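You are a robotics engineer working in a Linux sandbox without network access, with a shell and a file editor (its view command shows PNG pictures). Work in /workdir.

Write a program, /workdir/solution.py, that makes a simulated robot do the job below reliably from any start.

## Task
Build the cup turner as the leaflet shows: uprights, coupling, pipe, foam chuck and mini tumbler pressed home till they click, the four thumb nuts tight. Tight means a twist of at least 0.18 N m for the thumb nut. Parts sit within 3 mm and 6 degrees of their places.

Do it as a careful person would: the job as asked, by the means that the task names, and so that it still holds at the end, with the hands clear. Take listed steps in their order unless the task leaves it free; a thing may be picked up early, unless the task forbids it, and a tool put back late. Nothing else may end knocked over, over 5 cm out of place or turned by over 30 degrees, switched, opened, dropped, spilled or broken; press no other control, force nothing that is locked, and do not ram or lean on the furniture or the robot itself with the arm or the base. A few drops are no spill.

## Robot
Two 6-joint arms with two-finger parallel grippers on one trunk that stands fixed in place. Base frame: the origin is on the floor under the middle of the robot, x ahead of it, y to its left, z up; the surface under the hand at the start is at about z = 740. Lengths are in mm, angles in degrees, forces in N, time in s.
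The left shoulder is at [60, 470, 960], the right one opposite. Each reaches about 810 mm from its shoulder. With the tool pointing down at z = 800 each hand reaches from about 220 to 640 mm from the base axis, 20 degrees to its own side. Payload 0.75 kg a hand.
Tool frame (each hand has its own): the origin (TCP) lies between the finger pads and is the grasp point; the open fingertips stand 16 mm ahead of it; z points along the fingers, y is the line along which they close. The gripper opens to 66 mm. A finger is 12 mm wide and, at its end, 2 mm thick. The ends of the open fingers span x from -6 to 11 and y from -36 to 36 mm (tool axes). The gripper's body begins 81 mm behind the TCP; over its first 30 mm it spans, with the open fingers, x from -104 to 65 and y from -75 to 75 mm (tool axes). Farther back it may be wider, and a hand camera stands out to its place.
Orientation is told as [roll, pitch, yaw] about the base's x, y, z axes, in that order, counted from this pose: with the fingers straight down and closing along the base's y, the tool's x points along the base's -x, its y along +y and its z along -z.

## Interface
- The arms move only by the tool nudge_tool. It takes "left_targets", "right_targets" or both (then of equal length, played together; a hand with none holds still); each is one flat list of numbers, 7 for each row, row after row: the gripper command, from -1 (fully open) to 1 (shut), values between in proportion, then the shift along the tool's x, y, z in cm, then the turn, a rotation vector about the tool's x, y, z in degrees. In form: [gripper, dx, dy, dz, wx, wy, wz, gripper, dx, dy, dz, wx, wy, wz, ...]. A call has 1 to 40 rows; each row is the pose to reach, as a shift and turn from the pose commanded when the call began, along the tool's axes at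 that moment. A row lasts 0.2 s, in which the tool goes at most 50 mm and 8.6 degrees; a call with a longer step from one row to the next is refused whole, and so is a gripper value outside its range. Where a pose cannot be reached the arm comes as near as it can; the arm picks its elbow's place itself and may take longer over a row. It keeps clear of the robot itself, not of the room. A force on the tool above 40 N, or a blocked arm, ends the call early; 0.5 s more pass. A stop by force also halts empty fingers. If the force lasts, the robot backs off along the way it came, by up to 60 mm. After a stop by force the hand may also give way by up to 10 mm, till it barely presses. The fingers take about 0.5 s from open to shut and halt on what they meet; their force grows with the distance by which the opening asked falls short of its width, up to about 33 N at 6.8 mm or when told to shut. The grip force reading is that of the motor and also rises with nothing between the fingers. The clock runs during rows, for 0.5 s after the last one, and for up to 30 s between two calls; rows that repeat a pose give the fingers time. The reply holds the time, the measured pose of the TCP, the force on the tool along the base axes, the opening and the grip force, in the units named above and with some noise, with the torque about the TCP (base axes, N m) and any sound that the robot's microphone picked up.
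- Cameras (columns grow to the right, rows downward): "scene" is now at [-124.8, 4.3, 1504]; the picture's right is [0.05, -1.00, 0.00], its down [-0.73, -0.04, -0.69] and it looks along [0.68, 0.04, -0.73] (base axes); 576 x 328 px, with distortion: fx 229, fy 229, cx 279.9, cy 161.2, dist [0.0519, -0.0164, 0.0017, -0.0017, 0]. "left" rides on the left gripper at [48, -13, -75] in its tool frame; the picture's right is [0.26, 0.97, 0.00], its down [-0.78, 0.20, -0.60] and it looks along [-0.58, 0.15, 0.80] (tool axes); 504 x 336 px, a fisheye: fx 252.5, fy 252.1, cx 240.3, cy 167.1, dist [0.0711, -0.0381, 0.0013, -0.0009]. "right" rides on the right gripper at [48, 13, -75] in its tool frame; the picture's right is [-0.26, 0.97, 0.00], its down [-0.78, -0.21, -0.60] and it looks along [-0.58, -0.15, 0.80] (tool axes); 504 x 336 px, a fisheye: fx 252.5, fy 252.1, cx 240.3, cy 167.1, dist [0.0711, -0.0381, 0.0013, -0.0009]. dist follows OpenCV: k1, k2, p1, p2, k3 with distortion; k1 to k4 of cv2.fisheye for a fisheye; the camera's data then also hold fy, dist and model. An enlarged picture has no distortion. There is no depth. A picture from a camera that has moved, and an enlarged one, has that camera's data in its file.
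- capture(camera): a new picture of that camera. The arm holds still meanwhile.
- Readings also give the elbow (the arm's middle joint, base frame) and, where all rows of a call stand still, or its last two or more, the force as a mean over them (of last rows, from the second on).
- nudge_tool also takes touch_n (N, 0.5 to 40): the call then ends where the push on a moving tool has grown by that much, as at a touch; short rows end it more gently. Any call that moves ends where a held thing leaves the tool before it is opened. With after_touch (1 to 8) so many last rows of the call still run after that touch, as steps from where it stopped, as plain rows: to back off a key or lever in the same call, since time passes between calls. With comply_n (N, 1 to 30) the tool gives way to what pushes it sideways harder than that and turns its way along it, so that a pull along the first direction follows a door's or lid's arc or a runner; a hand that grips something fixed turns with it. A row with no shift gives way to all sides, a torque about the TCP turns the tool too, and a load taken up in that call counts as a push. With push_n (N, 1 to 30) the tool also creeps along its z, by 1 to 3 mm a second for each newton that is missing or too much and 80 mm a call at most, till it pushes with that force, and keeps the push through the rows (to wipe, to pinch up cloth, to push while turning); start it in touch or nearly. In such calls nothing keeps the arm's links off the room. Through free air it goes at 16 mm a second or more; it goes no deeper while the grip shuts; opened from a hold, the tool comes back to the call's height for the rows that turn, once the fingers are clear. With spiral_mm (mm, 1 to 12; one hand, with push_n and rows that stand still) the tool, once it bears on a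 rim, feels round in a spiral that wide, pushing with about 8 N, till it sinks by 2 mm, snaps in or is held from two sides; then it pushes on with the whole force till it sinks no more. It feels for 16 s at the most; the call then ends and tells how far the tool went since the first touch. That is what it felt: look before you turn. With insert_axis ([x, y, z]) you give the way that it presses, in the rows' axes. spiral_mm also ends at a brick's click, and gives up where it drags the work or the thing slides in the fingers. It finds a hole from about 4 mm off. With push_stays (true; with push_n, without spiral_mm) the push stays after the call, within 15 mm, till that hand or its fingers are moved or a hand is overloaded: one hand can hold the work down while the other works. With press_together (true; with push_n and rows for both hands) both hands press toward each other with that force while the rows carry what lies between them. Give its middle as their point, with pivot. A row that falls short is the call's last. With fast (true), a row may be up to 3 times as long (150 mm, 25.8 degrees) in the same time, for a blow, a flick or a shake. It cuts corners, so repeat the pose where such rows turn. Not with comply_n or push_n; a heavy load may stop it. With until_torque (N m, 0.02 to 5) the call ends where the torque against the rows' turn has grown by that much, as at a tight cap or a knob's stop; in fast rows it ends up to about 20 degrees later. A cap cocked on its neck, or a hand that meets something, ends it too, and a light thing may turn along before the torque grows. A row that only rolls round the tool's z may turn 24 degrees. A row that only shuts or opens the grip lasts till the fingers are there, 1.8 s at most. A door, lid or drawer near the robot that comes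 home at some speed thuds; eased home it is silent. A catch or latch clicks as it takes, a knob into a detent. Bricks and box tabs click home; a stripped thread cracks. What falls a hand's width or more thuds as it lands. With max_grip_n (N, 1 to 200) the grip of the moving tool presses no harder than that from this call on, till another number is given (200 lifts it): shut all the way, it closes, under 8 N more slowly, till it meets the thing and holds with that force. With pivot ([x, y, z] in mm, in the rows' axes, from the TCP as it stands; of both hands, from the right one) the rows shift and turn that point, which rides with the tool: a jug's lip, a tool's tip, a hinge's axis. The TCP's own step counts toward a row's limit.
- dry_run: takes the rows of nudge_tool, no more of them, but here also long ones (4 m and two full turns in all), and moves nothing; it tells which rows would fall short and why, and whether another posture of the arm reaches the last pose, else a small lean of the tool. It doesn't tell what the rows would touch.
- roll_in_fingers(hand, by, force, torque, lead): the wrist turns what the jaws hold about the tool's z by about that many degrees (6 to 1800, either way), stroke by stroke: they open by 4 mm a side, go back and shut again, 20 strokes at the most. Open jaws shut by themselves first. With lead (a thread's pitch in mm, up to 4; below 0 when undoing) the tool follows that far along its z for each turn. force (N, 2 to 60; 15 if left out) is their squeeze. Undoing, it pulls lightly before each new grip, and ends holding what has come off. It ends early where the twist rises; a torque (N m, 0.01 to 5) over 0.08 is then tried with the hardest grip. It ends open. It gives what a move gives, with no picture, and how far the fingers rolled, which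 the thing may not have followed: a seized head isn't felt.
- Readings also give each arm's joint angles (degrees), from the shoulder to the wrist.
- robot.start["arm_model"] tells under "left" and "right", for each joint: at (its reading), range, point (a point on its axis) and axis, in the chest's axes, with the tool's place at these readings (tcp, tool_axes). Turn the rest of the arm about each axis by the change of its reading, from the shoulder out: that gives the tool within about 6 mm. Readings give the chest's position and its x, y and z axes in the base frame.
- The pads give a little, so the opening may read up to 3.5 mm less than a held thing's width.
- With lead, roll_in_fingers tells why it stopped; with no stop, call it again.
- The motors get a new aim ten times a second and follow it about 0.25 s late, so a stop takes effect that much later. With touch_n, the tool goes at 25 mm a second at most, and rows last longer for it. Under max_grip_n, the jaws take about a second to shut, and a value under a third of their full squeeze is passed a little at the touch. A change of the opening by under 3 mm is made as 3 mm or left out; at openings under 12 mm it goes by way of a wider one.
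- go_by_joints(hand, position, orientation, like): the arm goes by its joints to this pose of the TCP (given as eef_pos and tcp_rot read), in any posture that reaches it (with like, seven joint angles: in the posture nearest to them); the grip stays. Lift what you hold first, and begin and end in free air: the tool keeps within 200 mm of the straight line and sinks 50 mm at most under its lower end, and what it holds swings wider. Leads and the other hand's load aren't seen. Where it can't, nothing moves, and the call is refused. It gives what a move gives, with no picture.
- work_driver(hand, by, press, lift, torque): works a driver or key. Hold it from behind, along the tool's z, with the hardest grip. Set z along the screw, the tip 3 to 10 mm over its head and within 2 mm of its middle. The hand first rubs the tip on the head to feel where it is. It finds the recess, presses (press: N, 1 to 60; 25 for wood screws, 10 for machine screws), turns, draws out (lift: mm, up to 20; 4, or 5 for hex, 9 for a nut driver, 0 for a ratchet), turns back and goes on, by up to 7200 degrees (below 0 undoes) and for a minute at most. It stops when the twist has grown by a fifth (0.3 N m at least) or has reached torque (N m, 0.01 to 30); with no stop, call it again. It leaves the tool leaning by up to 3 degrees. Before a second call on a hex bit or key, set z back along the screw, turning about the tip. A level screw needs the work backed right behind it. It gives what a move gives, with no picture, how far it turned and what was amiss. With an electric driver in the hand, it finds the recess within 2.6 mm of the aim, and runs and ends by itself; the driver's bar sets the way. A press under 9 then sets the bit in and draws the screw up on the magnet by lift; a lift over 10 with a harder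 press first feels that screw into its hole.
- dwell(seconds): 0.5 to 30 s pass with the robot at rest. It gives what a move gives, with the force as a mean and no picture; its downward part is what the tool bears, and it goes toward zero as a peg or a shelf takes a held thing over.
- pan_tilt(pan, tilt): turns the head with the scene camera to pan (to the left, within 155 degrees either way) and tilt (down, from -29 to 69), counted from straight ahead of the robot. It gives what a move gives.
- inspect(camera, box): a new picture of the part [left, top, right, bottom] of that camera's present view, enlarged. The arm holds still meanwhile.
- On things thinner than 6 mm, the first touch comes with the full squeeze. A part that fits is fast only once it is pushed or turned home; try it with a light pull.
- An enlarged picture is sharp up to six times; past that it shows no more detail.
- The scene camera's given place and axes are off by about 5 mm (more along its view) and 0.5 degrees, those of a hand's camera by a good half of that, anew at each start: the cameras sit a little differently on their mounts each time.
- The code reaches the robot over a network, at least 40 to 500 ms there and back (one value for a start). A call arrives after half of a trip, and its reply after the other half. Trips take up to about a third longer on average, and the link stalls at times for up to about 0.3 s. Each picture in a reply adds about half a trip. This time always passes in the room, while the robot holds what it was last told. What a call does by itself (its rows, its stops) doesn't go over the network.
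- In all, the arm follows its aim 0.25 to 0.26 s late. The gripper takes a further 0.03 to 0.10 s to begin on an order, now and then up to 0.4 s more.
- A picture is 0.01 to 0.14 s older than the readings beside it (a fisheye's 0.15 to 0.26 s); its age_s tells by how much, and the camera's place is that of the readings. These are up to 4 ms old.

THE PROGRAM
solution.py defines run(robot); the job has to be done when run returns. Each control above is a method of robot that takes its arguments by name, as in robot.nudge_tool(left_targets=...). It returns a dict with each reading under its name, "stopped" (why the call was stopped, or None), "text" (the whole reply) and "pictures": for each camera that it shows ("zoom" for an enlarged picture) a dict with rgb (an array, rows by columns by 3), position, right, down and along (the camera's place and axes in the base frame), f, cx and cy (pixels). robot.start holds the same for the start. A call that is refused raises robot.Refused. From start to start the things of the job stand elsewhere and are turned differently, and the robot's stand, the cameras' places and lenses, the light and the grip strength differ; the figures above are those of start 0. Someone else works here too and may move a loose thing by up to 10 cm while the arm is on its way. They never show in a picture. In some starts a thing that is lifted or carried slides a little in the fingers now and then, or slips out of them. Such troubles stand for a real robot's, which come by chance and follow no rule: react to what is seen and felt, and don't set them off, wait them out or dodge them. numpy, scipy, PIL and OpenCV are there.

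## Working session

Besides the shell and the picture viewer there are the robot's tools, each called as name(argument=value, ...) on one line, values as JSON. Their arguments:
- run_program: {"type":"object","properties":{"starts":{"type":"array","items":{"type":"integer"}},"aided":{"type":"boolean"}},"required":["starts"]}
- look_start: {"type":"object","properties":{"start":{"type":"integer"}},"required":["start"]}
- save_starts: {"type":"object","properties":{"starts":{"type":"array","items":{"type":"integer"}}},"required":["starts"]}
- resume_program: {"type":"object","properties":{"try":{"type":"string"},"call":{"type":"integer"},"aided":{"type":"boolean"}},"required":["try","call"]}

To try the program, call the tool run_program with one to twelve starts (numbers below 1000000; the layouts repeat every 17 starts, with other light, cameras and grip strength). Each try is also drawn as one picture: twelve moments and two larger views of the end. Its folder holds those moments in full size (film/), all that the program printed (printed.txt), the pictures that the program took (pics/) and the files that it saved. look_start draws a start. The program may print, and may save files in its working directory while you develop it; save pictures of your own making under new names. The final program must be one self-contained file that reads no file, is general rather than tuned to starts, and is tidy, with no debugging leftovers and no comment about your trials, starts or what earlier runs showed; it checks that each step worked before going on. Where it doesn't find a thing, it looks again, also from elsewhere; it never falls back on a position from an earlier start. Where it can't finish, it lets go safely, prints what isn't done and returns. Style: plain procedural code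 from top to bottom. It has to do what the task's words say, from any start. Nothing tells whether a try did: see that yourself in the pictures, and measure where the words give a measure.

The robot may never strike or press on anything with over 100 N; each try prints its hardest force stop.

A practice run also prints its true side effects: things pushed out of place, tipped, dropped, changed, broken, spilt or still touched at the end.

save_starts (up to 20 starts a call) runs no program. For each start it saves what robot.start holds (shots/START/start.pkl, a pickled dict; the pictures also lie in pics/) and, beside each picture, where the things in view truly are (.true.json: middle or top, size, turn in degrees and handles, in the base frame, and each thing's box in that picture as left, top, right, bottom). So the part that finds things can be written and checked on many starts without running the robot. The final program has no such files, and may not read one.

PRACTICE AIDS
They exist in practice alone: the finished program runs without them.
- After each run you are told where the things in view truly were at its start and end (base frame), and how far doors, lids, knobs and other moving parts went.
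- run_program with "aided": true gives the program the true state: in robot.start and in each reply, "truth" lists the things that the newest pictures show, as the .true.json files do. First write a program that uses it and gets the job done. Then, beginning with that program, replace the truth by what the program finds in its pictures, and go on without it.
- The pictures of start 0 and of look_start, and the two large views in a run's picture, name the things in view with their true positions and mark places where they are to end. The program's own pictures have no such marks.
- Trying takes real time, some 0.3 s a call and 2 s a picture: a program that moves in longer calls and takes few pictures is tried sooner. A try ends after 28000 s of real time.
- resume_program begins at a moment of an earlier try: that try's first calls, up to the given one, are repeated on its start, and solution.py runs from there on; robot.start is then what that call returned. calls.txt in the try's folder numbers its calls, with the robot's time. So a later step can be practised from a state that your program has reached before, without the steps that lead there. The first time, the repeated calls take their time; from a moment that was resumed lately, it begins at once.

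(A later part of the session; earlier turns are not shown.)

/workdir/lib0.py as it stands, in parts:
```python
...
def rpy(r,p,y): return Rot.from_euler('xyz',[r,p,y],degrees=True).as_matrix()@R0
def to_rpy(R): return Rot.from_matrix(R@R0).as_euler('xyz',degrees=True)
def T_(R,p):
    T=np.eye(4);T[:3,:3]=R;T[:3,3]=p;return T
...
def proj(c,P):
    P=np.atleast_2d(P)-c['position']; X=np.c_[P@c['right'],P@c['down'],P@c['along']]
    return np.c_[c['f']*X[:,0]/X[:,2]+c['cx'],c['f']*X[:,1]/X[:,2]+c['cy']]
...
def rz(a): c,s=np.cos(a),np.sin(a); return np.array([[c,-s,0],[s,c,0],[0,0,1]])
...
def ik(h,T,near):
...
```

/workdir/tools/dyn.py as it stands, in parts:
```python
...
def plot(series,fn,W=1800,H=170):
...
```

View /tmp/m.png

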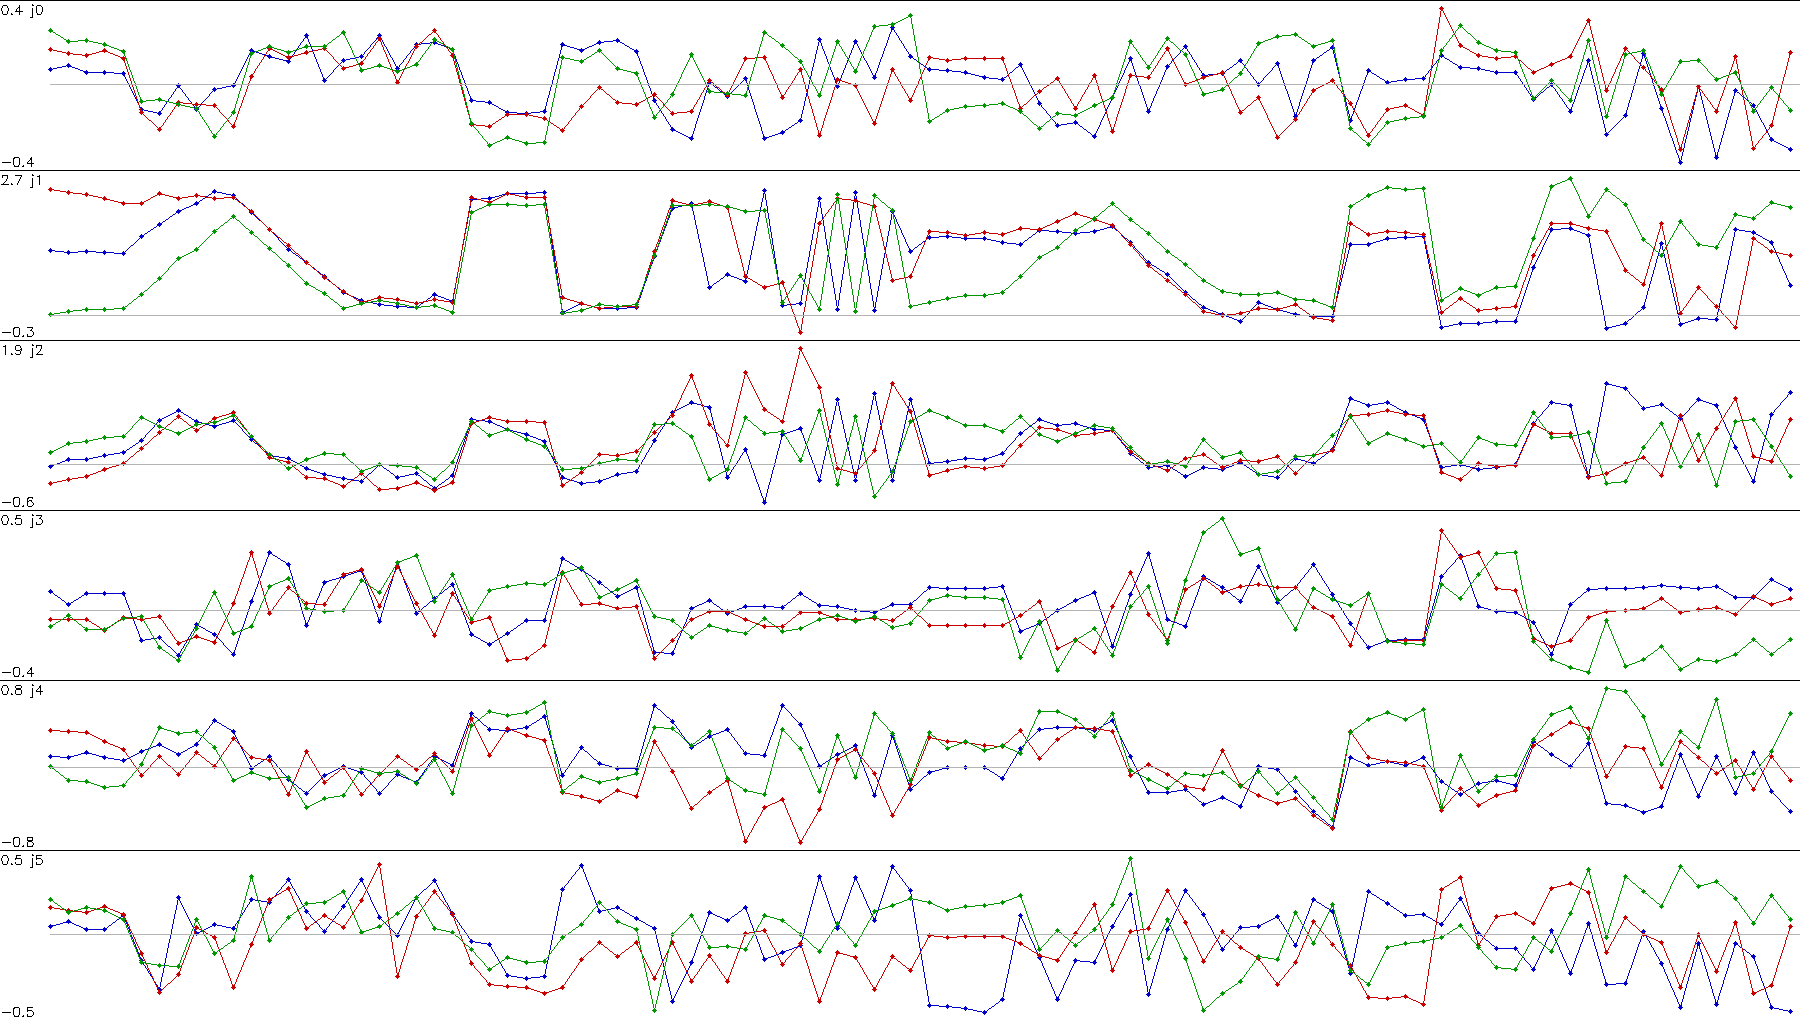

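```bash
cd /workdir
mkdir -p src; cat > src/a_head.py <<'E'
"""Builds the cup turner in the order of its leaflet.

Lengths are in mm and angles in degrees unless a name says otherwise. A pose is a 4 x 4 matrix.
Every part has a solid model; its edges are fitted to enlarged pictures to tell where the part is.
"""
import itertools

import cv2
import numpy as np
from scipy.spatial.transform import Rotation

X, Y, Z = np.eye(3)
HANDS = ("left", "right")


# ---------------------------------------------------------------- poses

def unit(v):
    return v / (np.linalg.norm(v, axis=-1, keepdims=True) + 1e-12)


def pose(rotation=np.eye(3), position=(0, 0, 0)):
    T = np.eye(4)
    T[:3, :3], T[:3, 3] = rotation, position
    return T


def shift(*offset):
    return pose(position=np.ravel(offset))


def turn(axis, degrees, centre=(0, 0, 0)):
    R = cv2.Rodrigues(unit(np.asarray(axis, float)) * np.radians(degrees))[0]
    return pose(R, centre - R @ centre)


def inverse(T):
    return pose(T[:3, :3].T, -T[:3, :3].T @ T[:3, 3])


def apply(T, points):
    return np.asarray(points, float) @ T[:3, :3].T + T[:3, 3]


def from_vector(v):
    """The pose of a shift v[:3] and a rotation vector v[3:]."""
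    return pose(cv2.Rodrigues(np.radians(v[3:]))[0], v[:3])


def to_vector(T):
    return np.r_[T[:3, 3], Rotation.from_matrix(T[:3, :3]).as_rotvec(degrees=True)]


def angle_between(a, b):
    return np.degrees(np.arccos(np.clip(unit(a) @ unit(b), -1, 1)))


def aligning(a, b, centre=(0, 0, 0)):
    """The shortest turn about centre that takes direction a to direction b."""
    return turn(np.cross(a, b), angle_between(a, b), centre)


def blend(A, B, share):
    return A @ from_vector(to_vector(inverse(A) @ B) * share)


def heading(T):
    return np.degrees(np.arctan2(T[1, 0], T[0, 0]))


def wrapped(degrees):
    return (degrees + 180) % 360 - 180

E
cat > src/b_solids.py <<'E'

# ---------------------------------------------------------------- solid models

CELL = 0.2
AXES = {"x": [1, 2, 0], "y": [2, 0, 1], "z": [0, 1, 2]}


def distance_field(outline):
    corner = outline.min(0) - 10
    size = np.ceil((outline.max(0) + 10 - corner) / CELL).astype(int)
    inside = np.zeros(size[::-1], np.uint8)
    cv2.fillPoly(inside, [np.round((outline - corner) / CELL * 16).astype(np.int32)], 1, shift=4)
    field = cv2.distanceTransform(1 - inside, cv2.DIST_L2, 5) - cv2.distanceTransform(inside, cv2.DIST_L2, 5)
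    return corner, (field + inside) * CELL


def prism(axis, outline, low, high, cut=False):
    """An outline drawn across an axis (y-z for x, z-x for y, x-y for z), reaching from low to high along it."""
    outline = np.array(outline, float)
    rings = np.stack([np.c_[outline, np.full(len(outline), float(h))] for h in (low, high)])
    return dict(order=AXES[axis], centre=None, span=(low, high), field=distance_field(outline), rings=rings, cut=cut)


def lathe(axis, profile, centre=(0, 0), cut=False):
    """A body of revolution; its profile lists (place along the axis, radius)."""
    profile = np.array(profile, float)
    rings = np.stack([np.c_[arc(centre, r, 0, 352.5, 48), np.full(48, h)] for h, r in profile])
    outline = np.r_[profile, profile[::-1] * [1, -1]]
    return dict(order=AXES[axis], centre=np.array(centre, float), field=distance_field(outline), rings=rings, cut=cut)


def box(x, y, z, cut=False):
    return prism("z", [(x[0], y[0]), (x[1], y[0]), (x[1], y[1]), (x[0], y[1])], *z, cut)


def rod(axis, radius, low, high, centre=(0, 0), cut=False):
    return lathe(axis, [(low, radius), (high, radius)], centre, cut)


def arc(centre, radius, first, last, count=17):
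    a = np.radians(np.linspace(first, last, count))
    return np.c_[np.cos(a), np.sin(a)] * radius + centre


def rounded(half_x, half_y, radius):
    signs = [(1, 1), (-1, 1), (-1, -1), (1, -1)]
    return np.vstack([arc(np.multiply(s, (half_x - radius, half_y - radius)), radius, 90 * k, 90 * k + 90, 7)
                      for k, s in enumerate(signs)])


def distance(model, points):
    """Signed distance of points, given in the model's frame, from its surface."""
    total = np.full(points.shape[:-1], 1e3)
    for piece in model["pieces"]:
        a, b, c = (points[..., k] for k in piece["order"])
        if piece["centre"] is not None:
            a, b = c, np.hypot(a - piece["centre"][0], b - piece["centre"][1])
        corner, field = piece["field"]
        a, b = (a - corner[0]) / CELL, (b - corner[1]) / CELL
        i, j = np.clip(a, 0, field.shape[1] - 1), np.clip(b, 0, field.shape[0] - 1)
        d = field[(j + 0.5).astype(int), (i + 0.5).astype(int)] + CELL * np.maximum(np.abs(a - i), np.abs(b - j))
        if piece["centre"] is None:
            d = np.maximum(d, np.maximum(piece["span"][0] - c, c - piece["span"][1]))
        total = np.maximum(total, -d) if piece["cut"] else np.minimum(total, d)
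    return total


def piece_edges(piece, step):
    """Points along the edges of a piece's mesh: place, direction and the normals of the two faces that meet there."""
    ring = piece["rings"][..., np.argsort(piece["order"])]
    onward = np.roll(ring, -1, 1)
    faces = unit(np.cross(onward[1:] - ring[:-1], ring[1:] - onward[:-1]))
    cap = unit(np.cross(ring[0], onward[0]).sum(0)) * np.ones_like(ring[:1])
    capped = np.r_[cap, -faces, -cap]
    lines = [(ring, onward, capped[:-1], capped[1:]), (ring[:-1], ring[1:], faces, np.roll(faces, 1, 1))]
    first, last, left, right = (np.concatenate([line[k].reshape(-1, 3) for line in lines]) for k in range(4))
    length = np.linalg.norm(last - first, axis=1)
    ends = np.cumsum(length)
    places = np.arange(step / 2, ends[-1], step)
    k = np.searchsorted(ends, places)
    points = last[k] + (first - last)[k] * ((ends[k] - places) / length[k])[:, None]
    return points, unit(last - first)[k], left[k], right[k]


def solid(pieces, step=1.0):
    """A model made of pieces that are added or cut away in turn."""
    model = dict(pieces=pieces)
    edges = [piece_edges(piece, step) for piece in pieces]
    points, along, left, right = (np.concatenate(column) for column in zip(*edges))
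    circle = arc((0, 0), 0.7, 11.25, 348.75, 16)
    around = points[:, None] + circle[:, :1] * left[:, None] + circle[:, 1:] * np.cross(along, left)[:, None]
    filled = (distance(model, around) < 0).mean(1)
    sharp = (left * right).sum(1) < 0.85
    square = (left * right).sum(1) < 0.3
    cut = np.concatenate([np.full(len(e[0]), piece["cut"]) for e, piece in zip(edges, pieces)])
    keep = (filled > 0.05) & (filled < 0.95) & ~(square & (np.abs(filled - 0.5) < 0.1)) & (sharp | ~cut)
    model.update(points=points[keep], along=along[keep], left=left[keep], right=right[keep], sharp=sharp[keep],
                 low=points[keep].min(0), high=points[keep].max(0))
    model["middle"] = (model["low"] + model["high"]) / 2
    model["corners"] = np.array(list(itertools.product(*zip(model["low"], model["high"]))))
    return model


def hidden_by(model, points, eye):
    """Which points the model hides from the eye, all in the model's frame."""
    way = eye - points
    way[np.abs(way) < 1e-6] = 1e-6
    a, b = (model["low"] - points) / way, (model["high"] - points) / way
    enter = np.maximum(np.minimum(a, b).max(1), 0.8 / np.linalg.norm(way, axis=1))
    leave = np.minimum(np.maximum(a, b).min(1), 1)
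    hidden = leave > enter
    shares = enter[hidden, None] + (leave - enter)[hidden, None] * np.linspace(0, 1, 30) ** 1.5
    samples = points[hidden, None] + shares[..., None] * way[hidden, None]
    hidden[hidden] = distance(model, samples).min(1, initial=1) < -0.3
    return hidden

E
cat > src/d_vision.py <<'E'

# ---------------------------------------------------------------- fitting models to pictures

def camera_pose(data):
    axes = np.array([data["right"], data["down"], data["along"]], float).T
    return pose(Rotation.from_matrix(axes).as_matrix(), data["position"])


def prepare(data):
    """Slopes and thinned edges of an enlarged picture; the soft rims of shadows are played down."""
    rgb = data["rgb"].astype(np.float32)
    level = np.log(cv2.GaussianBlur(rgb, (0, 0), 1.1) + 25)
    level -= 0.8 * cv2.GaussianBlur(level, (0, 0), 3.0)
    gx, gy = cv2.Sobel(level, -1, 1, 0, scale=1 / 8), cv2.Sobel(level, -1, 0, 1, scale=1 / 8)
    xx, xy, yy = (cv2.GaussianBlur(cv2.transform(a * b, np.ones((1, 3))), (0, 0), 0.7)
                  for a, b in ((gx, gx), (gx, gy), (gy, gy)))
    strength = np.sqrt(np.hypot(xx - yy, 2 * xy))
    grain = max(float(np.median(np.sqrt(xx + yy))), 0.0015)
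    twice = np.arctan2(2 * xy, xx - yy)
    u, v = np.meshgrid(np.arange(rgb.shape[1], dtype=np.float32), np.arange(rgb.shape[0], dtype=np.float32))
    du, dv = np.cos(twice / 2), np.sin(twice / 2)
    ridge = np.all([strength >= cv2.remap(strength, u + s * du, v + s * dv, cv2.INTER_LINEAR) for s in (-1, 1)], 0)
    weight = ridge * strength ** 2 / (strength ** 2 + (3 * grain) ** 2)
    return dict(rgb=data["rgb"], f=data["f"], centre=np.array([data["cx"], data["cy"]]), camera=camera_pose(data),
                size=np.array(rgb.shape[1::-1]), slopes=(gx, gy), grain=grain,
                edges=np.dstack([weight * np.cos(twice), weight * np.sin(twice)]).astype(np.float32))


def project(view, points):
    """Pixels of points given in the camera's frame."""
    return points[..., :2] / np.maximum(points[..., 2:], 1) * view["f"] + view["centre"]


def sample(image, pixels):
    pixels = pixels.astype(np.float32)
    return cv2.remap(image, pixels[..., 0], pixels[..., 1], cv2.INTER_LINEAR, borderMode=cv2.BORDER_REPLICATE)


def visible_edges(view, model, T, covers=(), limit=450):
    """Indices of the model's edge points that show when it has pose T in the camera's frame."""
    eye = inverse(T)[:3, 3]
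    way = eye - model["points"]
    outline = (way * model["left"]).sum(1) * (way * model["right"]).sum(1) < 0
    k = np.flatnonzero(model["sharp"] | outline)
    pixels = project(view, apply(T, model["points"][k]))
    k = k[np.all((pixels > 3) & (pixels < view["size"] - 4), 1)]
    k = k[np.linspace(0, len(k) - 1, min(len(k), 2 * limit)).astype(int)]
    k = k[~hidden_by(model, model["points"][k], eye)]
    for cover, place in covers:
        back = inverse(place)
        k = k[~hidden_by(cover, apply(back @ T, model["points"][k]), back[:3, 3])]
    return k


def edge_normals(view, model, T, k):
    """Edge points in the camera's frame, their pixels, the edges' normals there and their length in pixels per mm."""
    points = apply(T, model["points"][k])
    pixels = project(view, points)
    along = project(view, points + model["along"][k] @ T[:3, :3].T) - pixels
    return points, pixels, unit(along)[:, ::-1] * [1, -1], np.linalg.norm(along, axis=1)


def nearest_edges(view, pixels, normals, spread):
    """For each pixel, how far along its normal the likeliest edge of the picture lies, and how clear that is."""
    steps = np.arange(-np.ceil(2.5 * spread) - 1, np.ceil(2.5 * spread) + 1.1)
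    line = pixels[:, None] + steps[:, None] * normals[:, None]
    across, lengthwise = 0, 0
    for side in (-2, 0, 2):
        gx, gy = (sample(g, line + side * normals[:, None, ::-1] * [1, -1]) for g in view["slopes"])
        across = across + gx * normals[:, 0, None, None] + gy * normals[:, 1, None, None]
        lengthwise = lengthwise + gx * normals[:, 1, None, None] - gy * normals[:, 0, None, None]
    across, lengthwise = np.linalg.norm(across, axis=2) / 3, np.linalg.norm(lengthwise, axis=2) / 3
    before, here, after = across[:, :-2], across[:, 1:-1], across[:, 2:]
    place = steps[1:-1] + np.clip(0.5 * (before - after) / np.minimum(before + after - 2 * here, -1e-9), -0.5, 0.5)
    strength = np.maximum(here - 2 * lengthwise[:, 1:-1], 0) * (here >= before) * (here > after)
    appeal = np.sqrt(strength) * np.exp(-0.5 * (place / spread) ** 2)
    best = np.arange(len(pixels)), appeal.argmax(1)
    return place[best], strength[best] ** 2 / (strength[best] ** 2 + (2.5 * view["grain"]) ** 2)


def moved(T, pivot, step):
    """Pose T after a shift step[:3] and a turn step[3:] about the pivot."""
    return shift(pivot) @ from_vector(step) @ shift(-pivot) @ T


def pixel_rates(view, points, normals, pivot):
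    """How far edge points move along their normals in the picture for each component of a step."""
    depth = points[:, 2:]
    rate = np.c_[normals, -(normals * points[:, :2]).sum(1, keepdims=True) / depth] * view["f"] / depth
    return np.c_[rate, np.radians(np.cross(points - pivot, rate))]


def refine(view, model, guess, doubt, start=None, covers=(), spreads=(5, 3, 2, 1.3, 1, 1)):
    """Fits the model's edges. doubt is the covariance of a step from the guess about the model's middle."""
    T = guess if start is None else start
    pivot, prior = apply(guess, model["middle"]), np.linalg.inv(doubt)
    fit = dict(pose=T, score=0.0, doubt=doubt, count=0, surprise=0.0)
    for n, spread in enumerate(spreads):
        if n % 3 == 0:
            k = visible_edges(view, model, T, covers)
        if len(k) < 12:
            return fit
        points, pixels, normals, length = edge_normals(view, model, T, k)
        gap, clarity = nearest_edges(view, pixels, normals, spread)
        middle = apply(T, model["middle"])
        rates = pixel_rates(view, points, normals, middle)
        so_far = np.r_[middle - pivot, to_vector(T @ inverse(guess))[3:]]
        share = length / length.sum()
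        step = np.zeros(6)
        for _ in range(3):
            weight = 60 * share * clarity / (1 + ((gap - rates @ step) / (0.6 * spread)) ** 2) ** 2 / (0.6 * spread) ** 2
            evidence = rates.T @ (rates * weight[:, None])
            step = np.linalg.solve(evidence + prior, rates.T @ (weight * gap) - prior @ so_far)
        T = moved(T, middle, step)
    agreement = clarity * np.exp(-0.5 * ((gap - rates @ step) / 0.9) ** 2)
    return dict(pose=T, score=float(share @ agreement), doubt=np.linalg.inv(evidence + prior), count=len(k),
                evidence=evidence, surprise=float((so_far + step) @ prior @ (so_far + step)))


def best_shifts(view, model, T, reach, covers=(), count=2, blur=2.0):
    """Poses near T, shifted across the line of sight by up to reach pixels, at which the edges agree best."""
    k = visible_edges(view, model, T, covers, 110)
    if len(k) < 12:
        return []
    _, pixels, normals, length = edge_normals(view, model, T, k)
    if blur not in view:
        view[blur] = cv2.GaussianBlur(view["edges"], (0, 0), blur)[::2, ::2] * blur * 2.5
    half = int(reach / 2) + 1
    field = np.pad(view[blur], ((half, half), (half, half), (0, 0)))
    windows = np.lib.stride_tricks.sliding_window_view(field, (2 * half + 1, 2 * half + 1), (0, 1))
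    u, v = np.round(pixels / 2).astype(int).T
    twice = np.c_[normals[:, 0] ** 2 - normals[:, 1] ** 2, 2 * normals[:, 0] * normals[:, 1]]
    score = np.tensordot((twice * (length / length.sum())[:, None]).astype(np.float32), windows[v, u], 2)
    rows, columns = np.nonzero(score >= cv2.dilate(score, np.ones((5, 5), np.uint8)))
    middle, found = apply(T, model["middle"]), []
    for n in np.argsort(-score[rows, columns])[:count]:
        offset = 2 * (np.array([columns[n], rows[n]]) - half) * middle[2] / view["f"]
        found.append((score[rows[n], columns[n]], shift(*offset, 0) @ T))
    return found

E
cat > tools/viz.py <<'E'
import cv2,numpy as np
def overlay(S,view,items,scale=1,label=''):
    im=np.ascontiguousarray(view['rgb'][:,:,::-1])
    im=(255*(im/255.)**0.75).astype(np.uint8)
    if scale!=1: im=cv2.resize(im,None,fx=scale,fy=scale,interpolation=cv2.INTER_CUBIC)
    cols=[(0,255,255),(255,0,255),(255,255,0),(0,255,0),(0,128,255)]
    for n,it in enumerate(items):
        m,T=it[:2]; cov=it[2] if len(it)>2 else ()
        k=S.visible_edges(view,m,T,cov,600)
        for p in S.project(view,S.apply(T,m['points'][k])):
            x,y=np.round((p+.5)*scale-.5).astype(int)
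            if 0<=y<im.shape[0] and 0<=x<im.shape[1]: im[y,x]=cols[n%5]
    cv2.putText(im,label,(3,12),0,0.42,(0,255,255),1)
    return im
def mont(ims,cols,fn='/tmp/m.png'):
    h=max(i.shape[0] for i in ims);w=max(i.shape[1] for i in ims)
    m=np.zeros(((len(ims)+cols-1)//cols*h,cols*w,3),np.uint8)
    for k,i in enumerate(ims): m[k//cols*h:k//cols*h+i.shape[0],k%cols*w:k%cols*w+i.shape[1]]=i
    cv2.imwrite(fn,m)
def rectify(S,view,T,xr,yr,z,res=3,grid=10):
    """picture of plane z of frame T (in camera frame), x to the right, y up"""
    xs=np.arange(xr[0],xr[1],1/res);ys=np.arange(yr[1],yr[0],-1/res)
    P=np.stack([*np.meshgrid(xs,ys),np.full((len(ys),len(xs)),z)],-1)
    im=S.sample(np.ascontiguousarray(view['rgb'][:,:,::-1]),S.project(view,S.apply(T,P)))
    im=(255*(im/255.)**0.75).astype(np.uint8)
    for x in range(int(np.ceil(xr[0]/grid))*grid,int(xr[1]),grid):
        u=int(round((x-xr[0])*res)); im[::4,u]=(255,255,0)
        if x%(2*grid)==0: cv2.putText(im,str(x),(u-8,10),0,.35,(0,255,255))
    for y in range(int(np.ceil(yr[0]/grid))*grid+grid,int(yr[1]),grid):
        v=int(round((yr[1]-y)*res)); im[v,::4]=(255,255,0)
        if y%(2*grid)==0: cv2.putText(im,str(y),(0,v+3),0,.35,(0,255,255))
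    return im
E
cat src/a_head.py src/b_solids.py src/d_vision.py > core.py
python3 - <<'E'
import sys; sys.path.insert(0,'tools')
import core as S, pickle, numpy as np, viz, time
from core import *
ims=[]
for s,(x,y,a) in ((0,(481,73,-114)),(1,(459,58,15))):
    D=pickle.load(open(f'runs/004_start{s}/data.pkl','rb'))
    v=prepare(D[2]['pictures']['zoom'])
    m=solid([box((-160,160),(-65,65),(0,20))],2)
    T=inverse(v['camera'])@shift(x,y,740)@turn(Z,a)
    c=best_shifts(v,m,T,30)
    f=refine(v,m,T,np.diag([8,8,8,.7,.7,.7])**2,c[0][1]); print(f['score'],to_vector(v['camera']@f['pose']))
    ims.append(viz.rectify(S,v,f['pose'],(-170,170),(-70,70),20,4))
viz.mont(ims,1)
E
```

```text
0.7749452251753015 [ 4.78478494e+02  6.75618446e+01  7.47582526e+02 -4.94852391e-02
 -4.20866356e-01 -1.14119924e+02]
0.8432956057161594 [ 4.60810662e+02  5.92024925e+01  7.43281879e+02 -3.08624168e-01
 -7.15154331e-01  1.46749695e+01]
```

View /tmp/m.png

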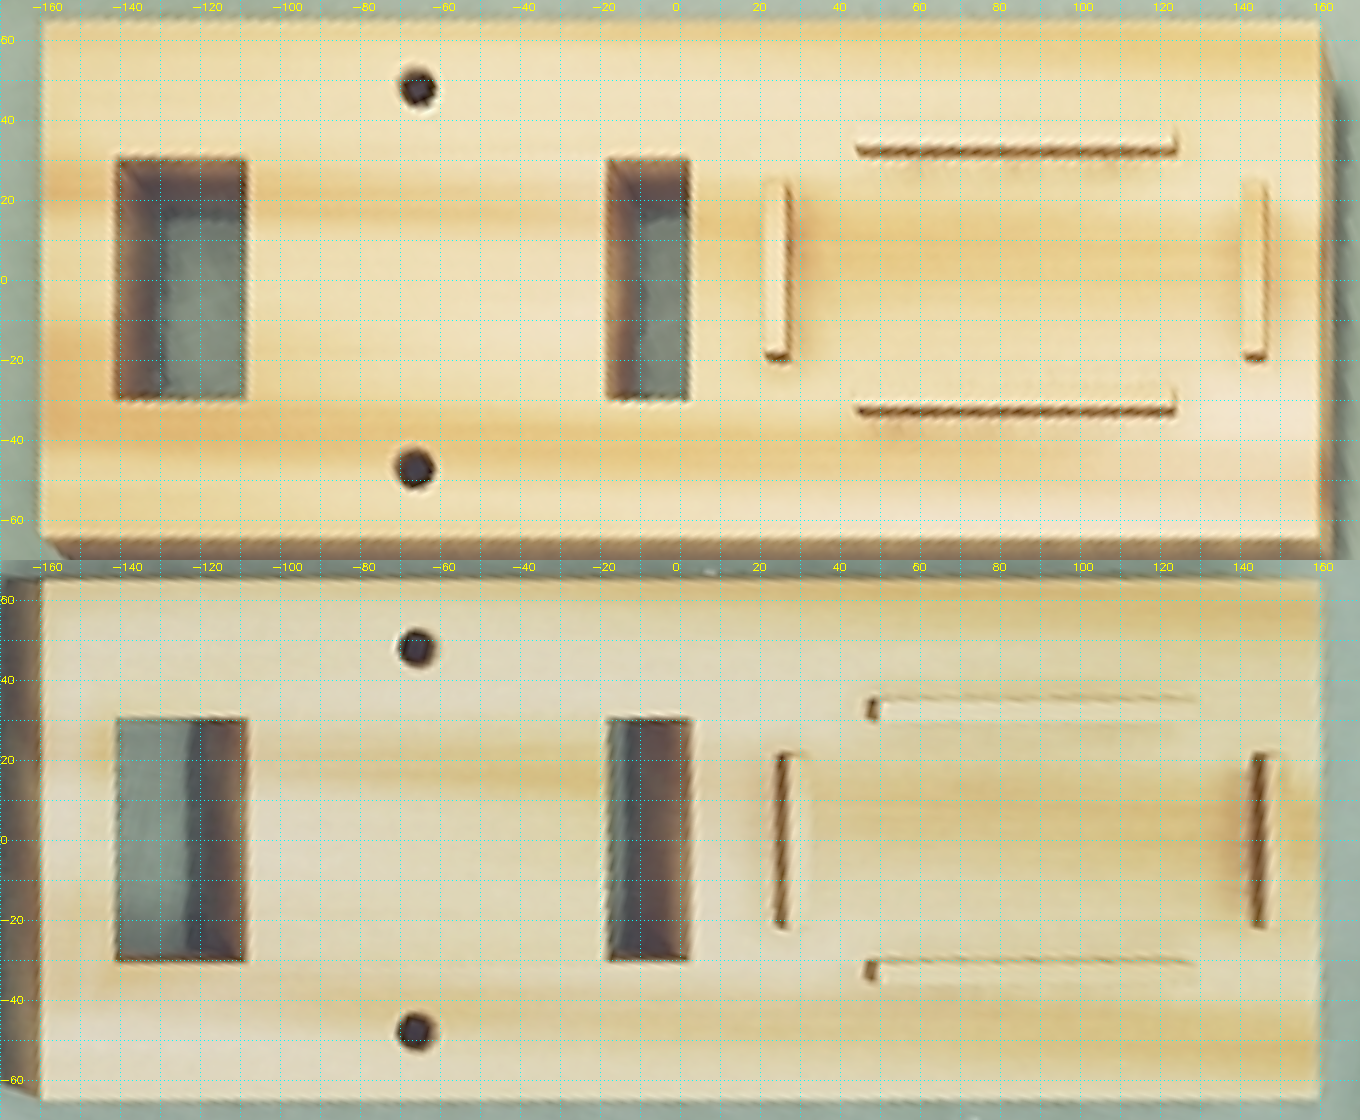

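```bash
cd /workdir
cat > solution.py <<'E'
import sys; sys.path.insert(0,'/workdir')
from lib0 import *
def run(robot):
    rng=np.random.default_rng(int(robot.start['left_eef_pos'][0]*10))
    out=[]
    robot.go_by_joints(hand='left',position=[220,430,1100],orientation=[0,0,0])
    r=robot.go_by_joints(hand='right',position=[220,-430,1100],orientation=[0,0,0])
    robot.pan_tilt(pan=0,tilt=50)
    r=robot.capture(camera='scene'); tr=r['truth']
    def th(n): return [t for t in tr if t['name']==n]
    P=lambda n,k=0: np.array(th(n)[k]['centre'])
    pan=P('drip pan'); A=rz(np.radians(th('drip pan')[0]['yaw']+90))
    B=rz(np.radians(th('turner base')[0]['yaw']))
    mo=P('gear motor')
    jobs=[('left','base',P('turner base')+B@[x,0,10],110,830) for x in (-80,0,60,-30)]
    jobs+=[('left','mupright',P('motor upright'),85,950)]*4+[('left','pupright',P('pipe upright'),80,950)]*3+[('left','motor',mo,35,950)]*4
    jobs+=[('left','mclamp',P('motor clamp'),60,950)]*2+[('left','pclamp',P('pipe clamp'),60,950)]*2+[('left','coupling',mo+[-120,1,-7],20,950)]*3+[('left','washer',mo+[-212,-12,-17],15,850)]*2
    jobs+=[('right','base',P('turner base')+B@[x,0,10],110,870) for x in (-60,0,60)]
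    jobs+=[('right','pan',pan,62,870)]*2+[('right','peg',P('cord peg'),45,880)]*2+[('right','foam',pan+A@[88,24,17],32,870)]*3+[('right','tumbler',pan+A@[88,-92,19],52,870)]*3+[('right','pipe',pan+A@[166,-47,14],100,870)]*3
    jobs+=[('right','nut',np.array(t['centre']),20,870) for t in th('thumb nut')]
    last='left'
    for h,name,c,rad,zmin in jobs:
        if h!=last: robot.go_by_joints(hand='left',position=[220,430,1100],orientation=[0,0,0]); last=h
        for k in range(3000):
            az=rng.uniform(0,360); le=rng.uniform(0,45); yaw=rng.uniform(-130,130)
            R=Rot.from_rotvec(np.radians(le)*np.array([np.cos(np.radians(az)),np.sin(np.radians(az)),0])).as_matrix()@rpy(0,0,yaw)
            d=rng.uniform(60,220) if rad>50 else rng.uniform(40,200)
            p=c-R@[-rng.uniform(0,.2)*d,0,d]
            q=ik(h,T_(R,p),np.array([20,20,90,0,60,0.]))
            body=p+np.array([[x,y,-81] for x in (-104,65) for y in (-75,75)])@R.T
            if q is not None and p[2]>zmin and p[2]<zmin+45 and body[:,2].min()>zmin+10 and body[:,1].max()<mo[1]+330 and body[:,0].max()<mo[0]+(70 if name=='base' else 150) and q[1]<60 and q[2]>30 and q[2]<150 and 15<q[4]<115 and abs(q[5])<160 and abs(q[3])<80: break
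        else: print('none',name); continue
        try: r=robot.go_by_joints(hand=h,position=list(p),orientation=list(to_rpy(R)),like=list(np.insert(q,2,0)))
        except robot.Refused as e: print('refused',e); continue
        r=robot.dwell(seconds=0.5)
        s=1 if h=='right' else -1
        T=pose(r,h); v=T[:3,:3].T@(c-T[:3,3])-[48,13*s,-75]
        v=np.array([[-.26*s,.97,0],[-.78,-.2*s,-.6],[-.58,-.15*s,.8]])@v
        t=np.arctan2(np.hypot(*v[:2]),v[2]); uv=252*t*v[:2]/np.hypot(*v[:2])+[240,167]
        w=252*(np.arctan((rad+8)/np.linalg.norm(v))+.06)
        b=np.clip([*(uv-w),*(uv+w)],0,[504,336,504,336])
        z=robot.inspect(camera=h,box=[int(x) for x in b])
        out.append(dict(name=name,h=h,r=r,c=c,cmd=T_(R,p),pics=[z['pictures']['zoom']],truth=tr))
    pickle.dump(out,open('data.pkl','wb'))
E
```

```text
(no output)
```

run_program(starts=[0,8,15,14], aided=true)

```text
start 0: the program ran to its end; ended at 209 s after 134 calls; force stops 0; side effects: none; picture: runs/008_start0/film.png
truly, at the start (base frame, mm): turner base middle [481.0, 73.0, 753.0], turned -114.0 degrees; motor clamp middle [390.0, 530.0, 764.0], turned -31.0 degrees; thick washer middle [308.0, 497.0, 760.0], turned 91.0 degrees; thick washer middle [309.0, 443.0, 760.0], turned 91.0 degrees; pipe clamp middle [401.0, 426.0, 760.0], turned -89.0 degrees; thick washer middle [310.0, 389.0, 760.0], turned 91.0 degrees; thick washer middle [311.0, 335.0, 760.0], turned 91.0 degrees; gear motor middle [523.0, 351.0, 777.0], turned -180.0 degrees; drip pan middle [406.0, -212.0, 758.0], turned -95.0 degrees; cord peg middle [396.0, -317.0, 786.0], turned 85.0 degrees; cord peg middle [393.0, -353.0, 786.0], turned 85.0 degrees; motor upright middle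 [520.0, 500.0, 823.0], turned -89.0 degrees; thumb nut middle [340.0, -174.0, 762.0], turned 85.0 degrees; thumb nut middle [306.0, -130.0, 749.0], turned 86.0 degrees; pipe upright middle [521.0, 428.0, 816.0], turned -89.0 degrees; thumb nut middle [330.0, -282.0, 762.0], turned 85.0 degrees
truly, at the end (base frame, mm): turner base middle [481.0, 73.0, 753.0], turned -114.0 degrees; motor clamp middle [390.0, 530.0, 764.0], turned -31.0 degrees; thick washer middle [308.0, 497.0, 760.0], turned 91.0 degrees; thick washer middle [309.0, 443.0, 760.0], turned 91.0 degrees; pipe clamp middle [401.0, 426.0, 760.0], turned -89.0 degrees; thick washer middle [310.0, 389.0, 760.0], turned 91.0 degrees; thick washer middle [311.0, 335.0, 760.0], turned 91.0 degrees; gear motor middle [523.0, 351.0, 777.0], turned -180.0 degrees; drip pan middle [406.0, -212.0, 758.0], turned -95.0 degrees; cord peg middle [396.0, -317.0, 786.0], turned 85.0 degrees; cord peg middle [393.0, -353.0, 786.0], turned 85.0 degrees; motor upright middle [520.0, 500.0, 823.0], turned -89.0 degrees; thumb nut middle [340.0, -174.0, 762.0], turned 85.0 degrees; thumb nut middle [306.0, -130.0, 749.0], turned 86.0 degrees; pipe upright middle [521.0, 428.0, 816.0], turned -89.0 degrees; thumb nut middle [330.0, -282.0, 762.0], turned 85.0 degrees

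start 8: the program ran to its end; ended at 160 s after 134 calls; force stops 0; side effects: none; picture: runs/008_start8/film.png
truly, at the start (base frame, mm): turner base middle [483.0, 56.0, 753.0], turned -151.0 degrees; motor clamp middle [439.0, 528.0, 764.0], turned 140.0 degrees; thick washer middle [373.0, 491.0, 760.0], turned 90.0 degrees; thick washer middle [373.0, 437.0, 760.0], turned 90.0 degrees; pipe clamp middle [454.0, 434.0, 760.0], turned 104.0 degrees; thick washer middle [373.0, 383.0, 760.0], turned 90.0 degrees; thick washer middle [373.0, 329.0, 760.0], turned 90.0 degrees; gear motor middle [585.0, 341.0, 777.0], turned 1.0 degrees; drip pan middle [455.0, -212.0, 758.0], turned -90.0 degrees; cord peg middle [456.0, -318.0, 786.0], turned 90.0 degrees; cord peg middle [456.0, -354.0, 786.0], turned 90.0 degrees; motor upright middle [578.0, 612.0, 756.0], turned 88.0 degrees; thumb nut middle [343.0, -192.0, 749.0], turned 31.0 degrees; thumb nut middle [361.0, -247.0, 757.0], turned 134.0 degrees; pipe upright middle [585.0, 418.0, 816.0], turned -90.0 degrees; thumb nut middle [392.0, -302.0, 759.0], turned -89.0 degrees
truly, at the end (base frame, mm): turner base middle [483.0, 56.0, 753.0], turned -151.0 degrees; motor clamp middle [439.0, 528.0, 764.0], turned 140.0 degrees; thick washer middle [373.0, 491.0, 760.0], turned 90.0 degrees; thick washer middle [373.0, 437.0, 760.0], turned 90.0 degrees; pipe clamp middle [454.0, 434.0, 760.0], turned 104.0 degrees; thick washer middle [373.0, 383.0, 760.0], turned 90.0 degrees; thick washer middle [373.0, 329.0, 760.0], turned 90.0 degrees; gear motor middle [585.0, 341.0, 777.0], turned 1.0 degrees; drip pan middle [455.0, -212.0, 758.0], turned -90.0 degrees; cord peg middle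 [456.0, -318.0, 786.0], turned 90.0 degrees; cord peg middle [456.0, -354.0, 786.0], turned 90.0 degrees; motor upright middle [578.0, 612.0, 756.0], turned 88.0 degrees; thumb nut middle [343.0, -192.0, 749.0], turned 31.0 degrees; thumb nut middle [361.0, -247.0, 757.0], turned 134.0 degrees; pipe upright middle [585.0, 418.0, 816.0], turned -90.0 degrees; thumb nut middle [392.0, -302.0, 759.0], turned -89.0 degrees

start 15: the program ran to its end; ended at 171 s after 134 calls; force stops 0; side effects: none; picture: runs/008_start15/film.png
truly, at the start (base frame, mm): turner base middle [449.0, 60.0, 753.0], turned 146.0 degrees; motor clamp middle [413.0, 488.0, 767.0], turned -89.0 degrees; thick washer middle [321.0, 487.0, 760.0], turned 91.0 degrees; thick washer middle [322.0, 433.0, 760.0], turned 91.0 degrees; pipe clamp middle [414.0, 416.0, 760.0], turned -89.0 degrees; thick washer middle [322.0, 379.0, 760.0], turned 91.0 degrees; thick washer middle [323.0, 325.0, 760.0], turned 91.0 degrees; gear motor middle [535.0, 341.0, 777.0], turned 180.0 degrees; drip pan middle [425.0, -206.0, 758.0], turned -89.0 degrees; cord peg middle [427.0, -312.0, 786.0], turned 91.0 degrees; cord peg middle [427.0, -348.0, 786.0], turned 91.0 degrees; motor upright middle [533.0, 490.0, 823.0], turned -89.0 degrees; thumb nut middle [355.0, -176.0, 762.0], turned 91.0 degrees; thumb nut middle [360.0, -132.0, 750.0], turned -104.0 degrees; pipe upright middle [534.0, 418.0, 816.0], turned -89.0 degrees; thumb nut middle [365.0, -328.0, 759.0], turned 162.0 degrees
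truly, at the end (base frame, mm): turner base middle [449.0, 60.0, 753.0], turned 146.0 degrees; motor clamp middle [413.0, 488.0, 767.0], turned -89.0 degrees; thick washer middle [321.0, 487.0, 760.0], turned 91.0 degrees; thick washer middle [322.0, 433.0, 760.0], turned 91.0 degrees; pipe clamp middle [414.0, 416.0, 760.0], turned -89.0 degrees; thick washer middle [322.0, 379.0, 760.0], turned 91.0 degrees; thick washer middle [323.0, 325.0, 760.0], turned 91.0 degrees; gear motor middle [535.0, 341.0, 777.0], turned 180.0 degrees; drip pan middle [425.0, -206.0, 758.0], turned -89.0 degrees; cord peg middle [427.0, -312.0, 786.0], turned 91.0 degrees; cord peg middle [427.0, -348.0, 786.0], turned 91.0 degrees; motor upright middle [533.0, 490.0, 823.0], turned -89.0 degrees; thumb nut middle [355.0, -176.0, 762.0], turned 91.0 degrees; thumb nut middle [360.0, -132.0, 750.0], turned -104.0 degrees; pipe upright middle [534.0, 418.0, 816.0], turned -89.0 degrees; thumb nut middle [365.0, -328.0, 759.0], turned 162.0 degrees

start 14: the program ran to its end; ended at 169 s after 134 calls; force stops 0; side effects: none; picture: runs/008_start14/film.png
truly, at the start (base frame, mm): turner base middle [562.0, -108.0, 753.0], turned -90.0 degrees; motor clamp middle [457.0, 385.0, 764.0], turned -141.0 degrees; thick washer middle [373.0, 341.0, 760.0], turned 90.0 degrees; thick washer middle [373.0, 287.0, 760.0], turned 90.0 degrees; pipe clamp middle [318.0, 304.0, 750.0], turned -1.0 degrees; thick washer middle [373.0, 233.0, 760.0], turned 90.0 degrees; thick washer middle [373.0, 179.0, 760.0], turned 90.0 degrees; gear motor middle [585.0, 191.0, 777.0], turned 179.0 degrees; drip pan middle [462.0, -365.0, 758.0], turned -92.0 degrees; cord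 peg middle [458.0, -471.0, 786.0], turned 88.0 degrees; cord peg middle [457.0, -507.0, 786.0], turned 88.0 degrees; motor upright middle [644.0, 353.0, 823.0], turned 11.0 degrees; thumb nut middle [363.0, -287.0, 749.0], turned -59.0 degrees; thumb nut middle [392.0, -385.0, 762.0], turned 88.0 degrees; pipe upright middle [585.0, 268.0, 816.0], turned -90.0 degrees; thumb nut middle [372.0, -443.0, 758.0], turned -134.0 degrees
truly, at the end (base frame, mm): turner base middle [562.0, -108.0, 753.0], turned -90.0 degrees; motor clamp middle [457.0, 385.0, 764.0], turned -141.0 degrees; thick washer middle [373.0, 341.0, 760.0], turned 90.0 degrees; thick washer middle [373.0, 287.0, 760.0], turned 90.0 degrees; pipe clamp middle [318.0, 304.0, 750.0], turned -1.0 degrees; thick washer middle [373.0, 233.0, 760.0], turned 90.0 degrees; thick washer middle [373.0, 179.0, 760.0], turned 90.0 degrees; gear motor middle [585.0, 191.0, 777.0], turned 179.0 degrees; drip pan middle [462.0, -365.0, 758.0], turned -92.0 degrees; cord peg middle [458.0, -471.0, 786.0], turned 88.0 degrees; cord peg middle [457.0, -507.0, 786.0], turned 88.0 degrees; motor upright middle [644.0, 353.0, 823.0], turned 11.0 degrees; thumb nut middle [363.0, -287.0, 749.0], turned -59.0 degrees; thumb nut middle [392.0, -385.0, 762.0], turned 88.0 degrees; pipe upright middle [585.0, 268.0, 816.0], turned -90.0 degrees; thumb nut middle [372.0, -443.0, 758.0], turned -134.0 degrees
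```

```bash
cd /workdir
cat > tools/m3.py <<'E'
import sys; sys.path[:0]=['/workdir','/workdir/tools']
import pickle,numpy as np,viz,cv2
ims=[]
for a in sys.argv[3:]:
    s,n=a.split(':'); D=pickle.load(open(f'runs/008_start{s}/data.pkl','rb'))
    for i,d in enumerate(D):
        if d['name']==n or str(i)==n:
            im=(255*(d['pics'][0]['rgb'][:,:,::-1]/255.)**.8).astype(np.uint8); im=cv2.resize(im,None,fx=float(sys.argv[2]),fy=float(sys.argv[2]),interpolation=cv2.INTER_AREA); cv2.putText(im,f'{s}:{i}',(3,12),0,.45,(0,255,255)); ims.append(im)
viz.mont(ims,int(sys.argv[1]))
E
python3 tools/m3.py 6 0.6 8:mupright 14:pclamp 0:motor 15:nut 0:nut 0:tumbler 0:foam
```

```text
(no output)
```

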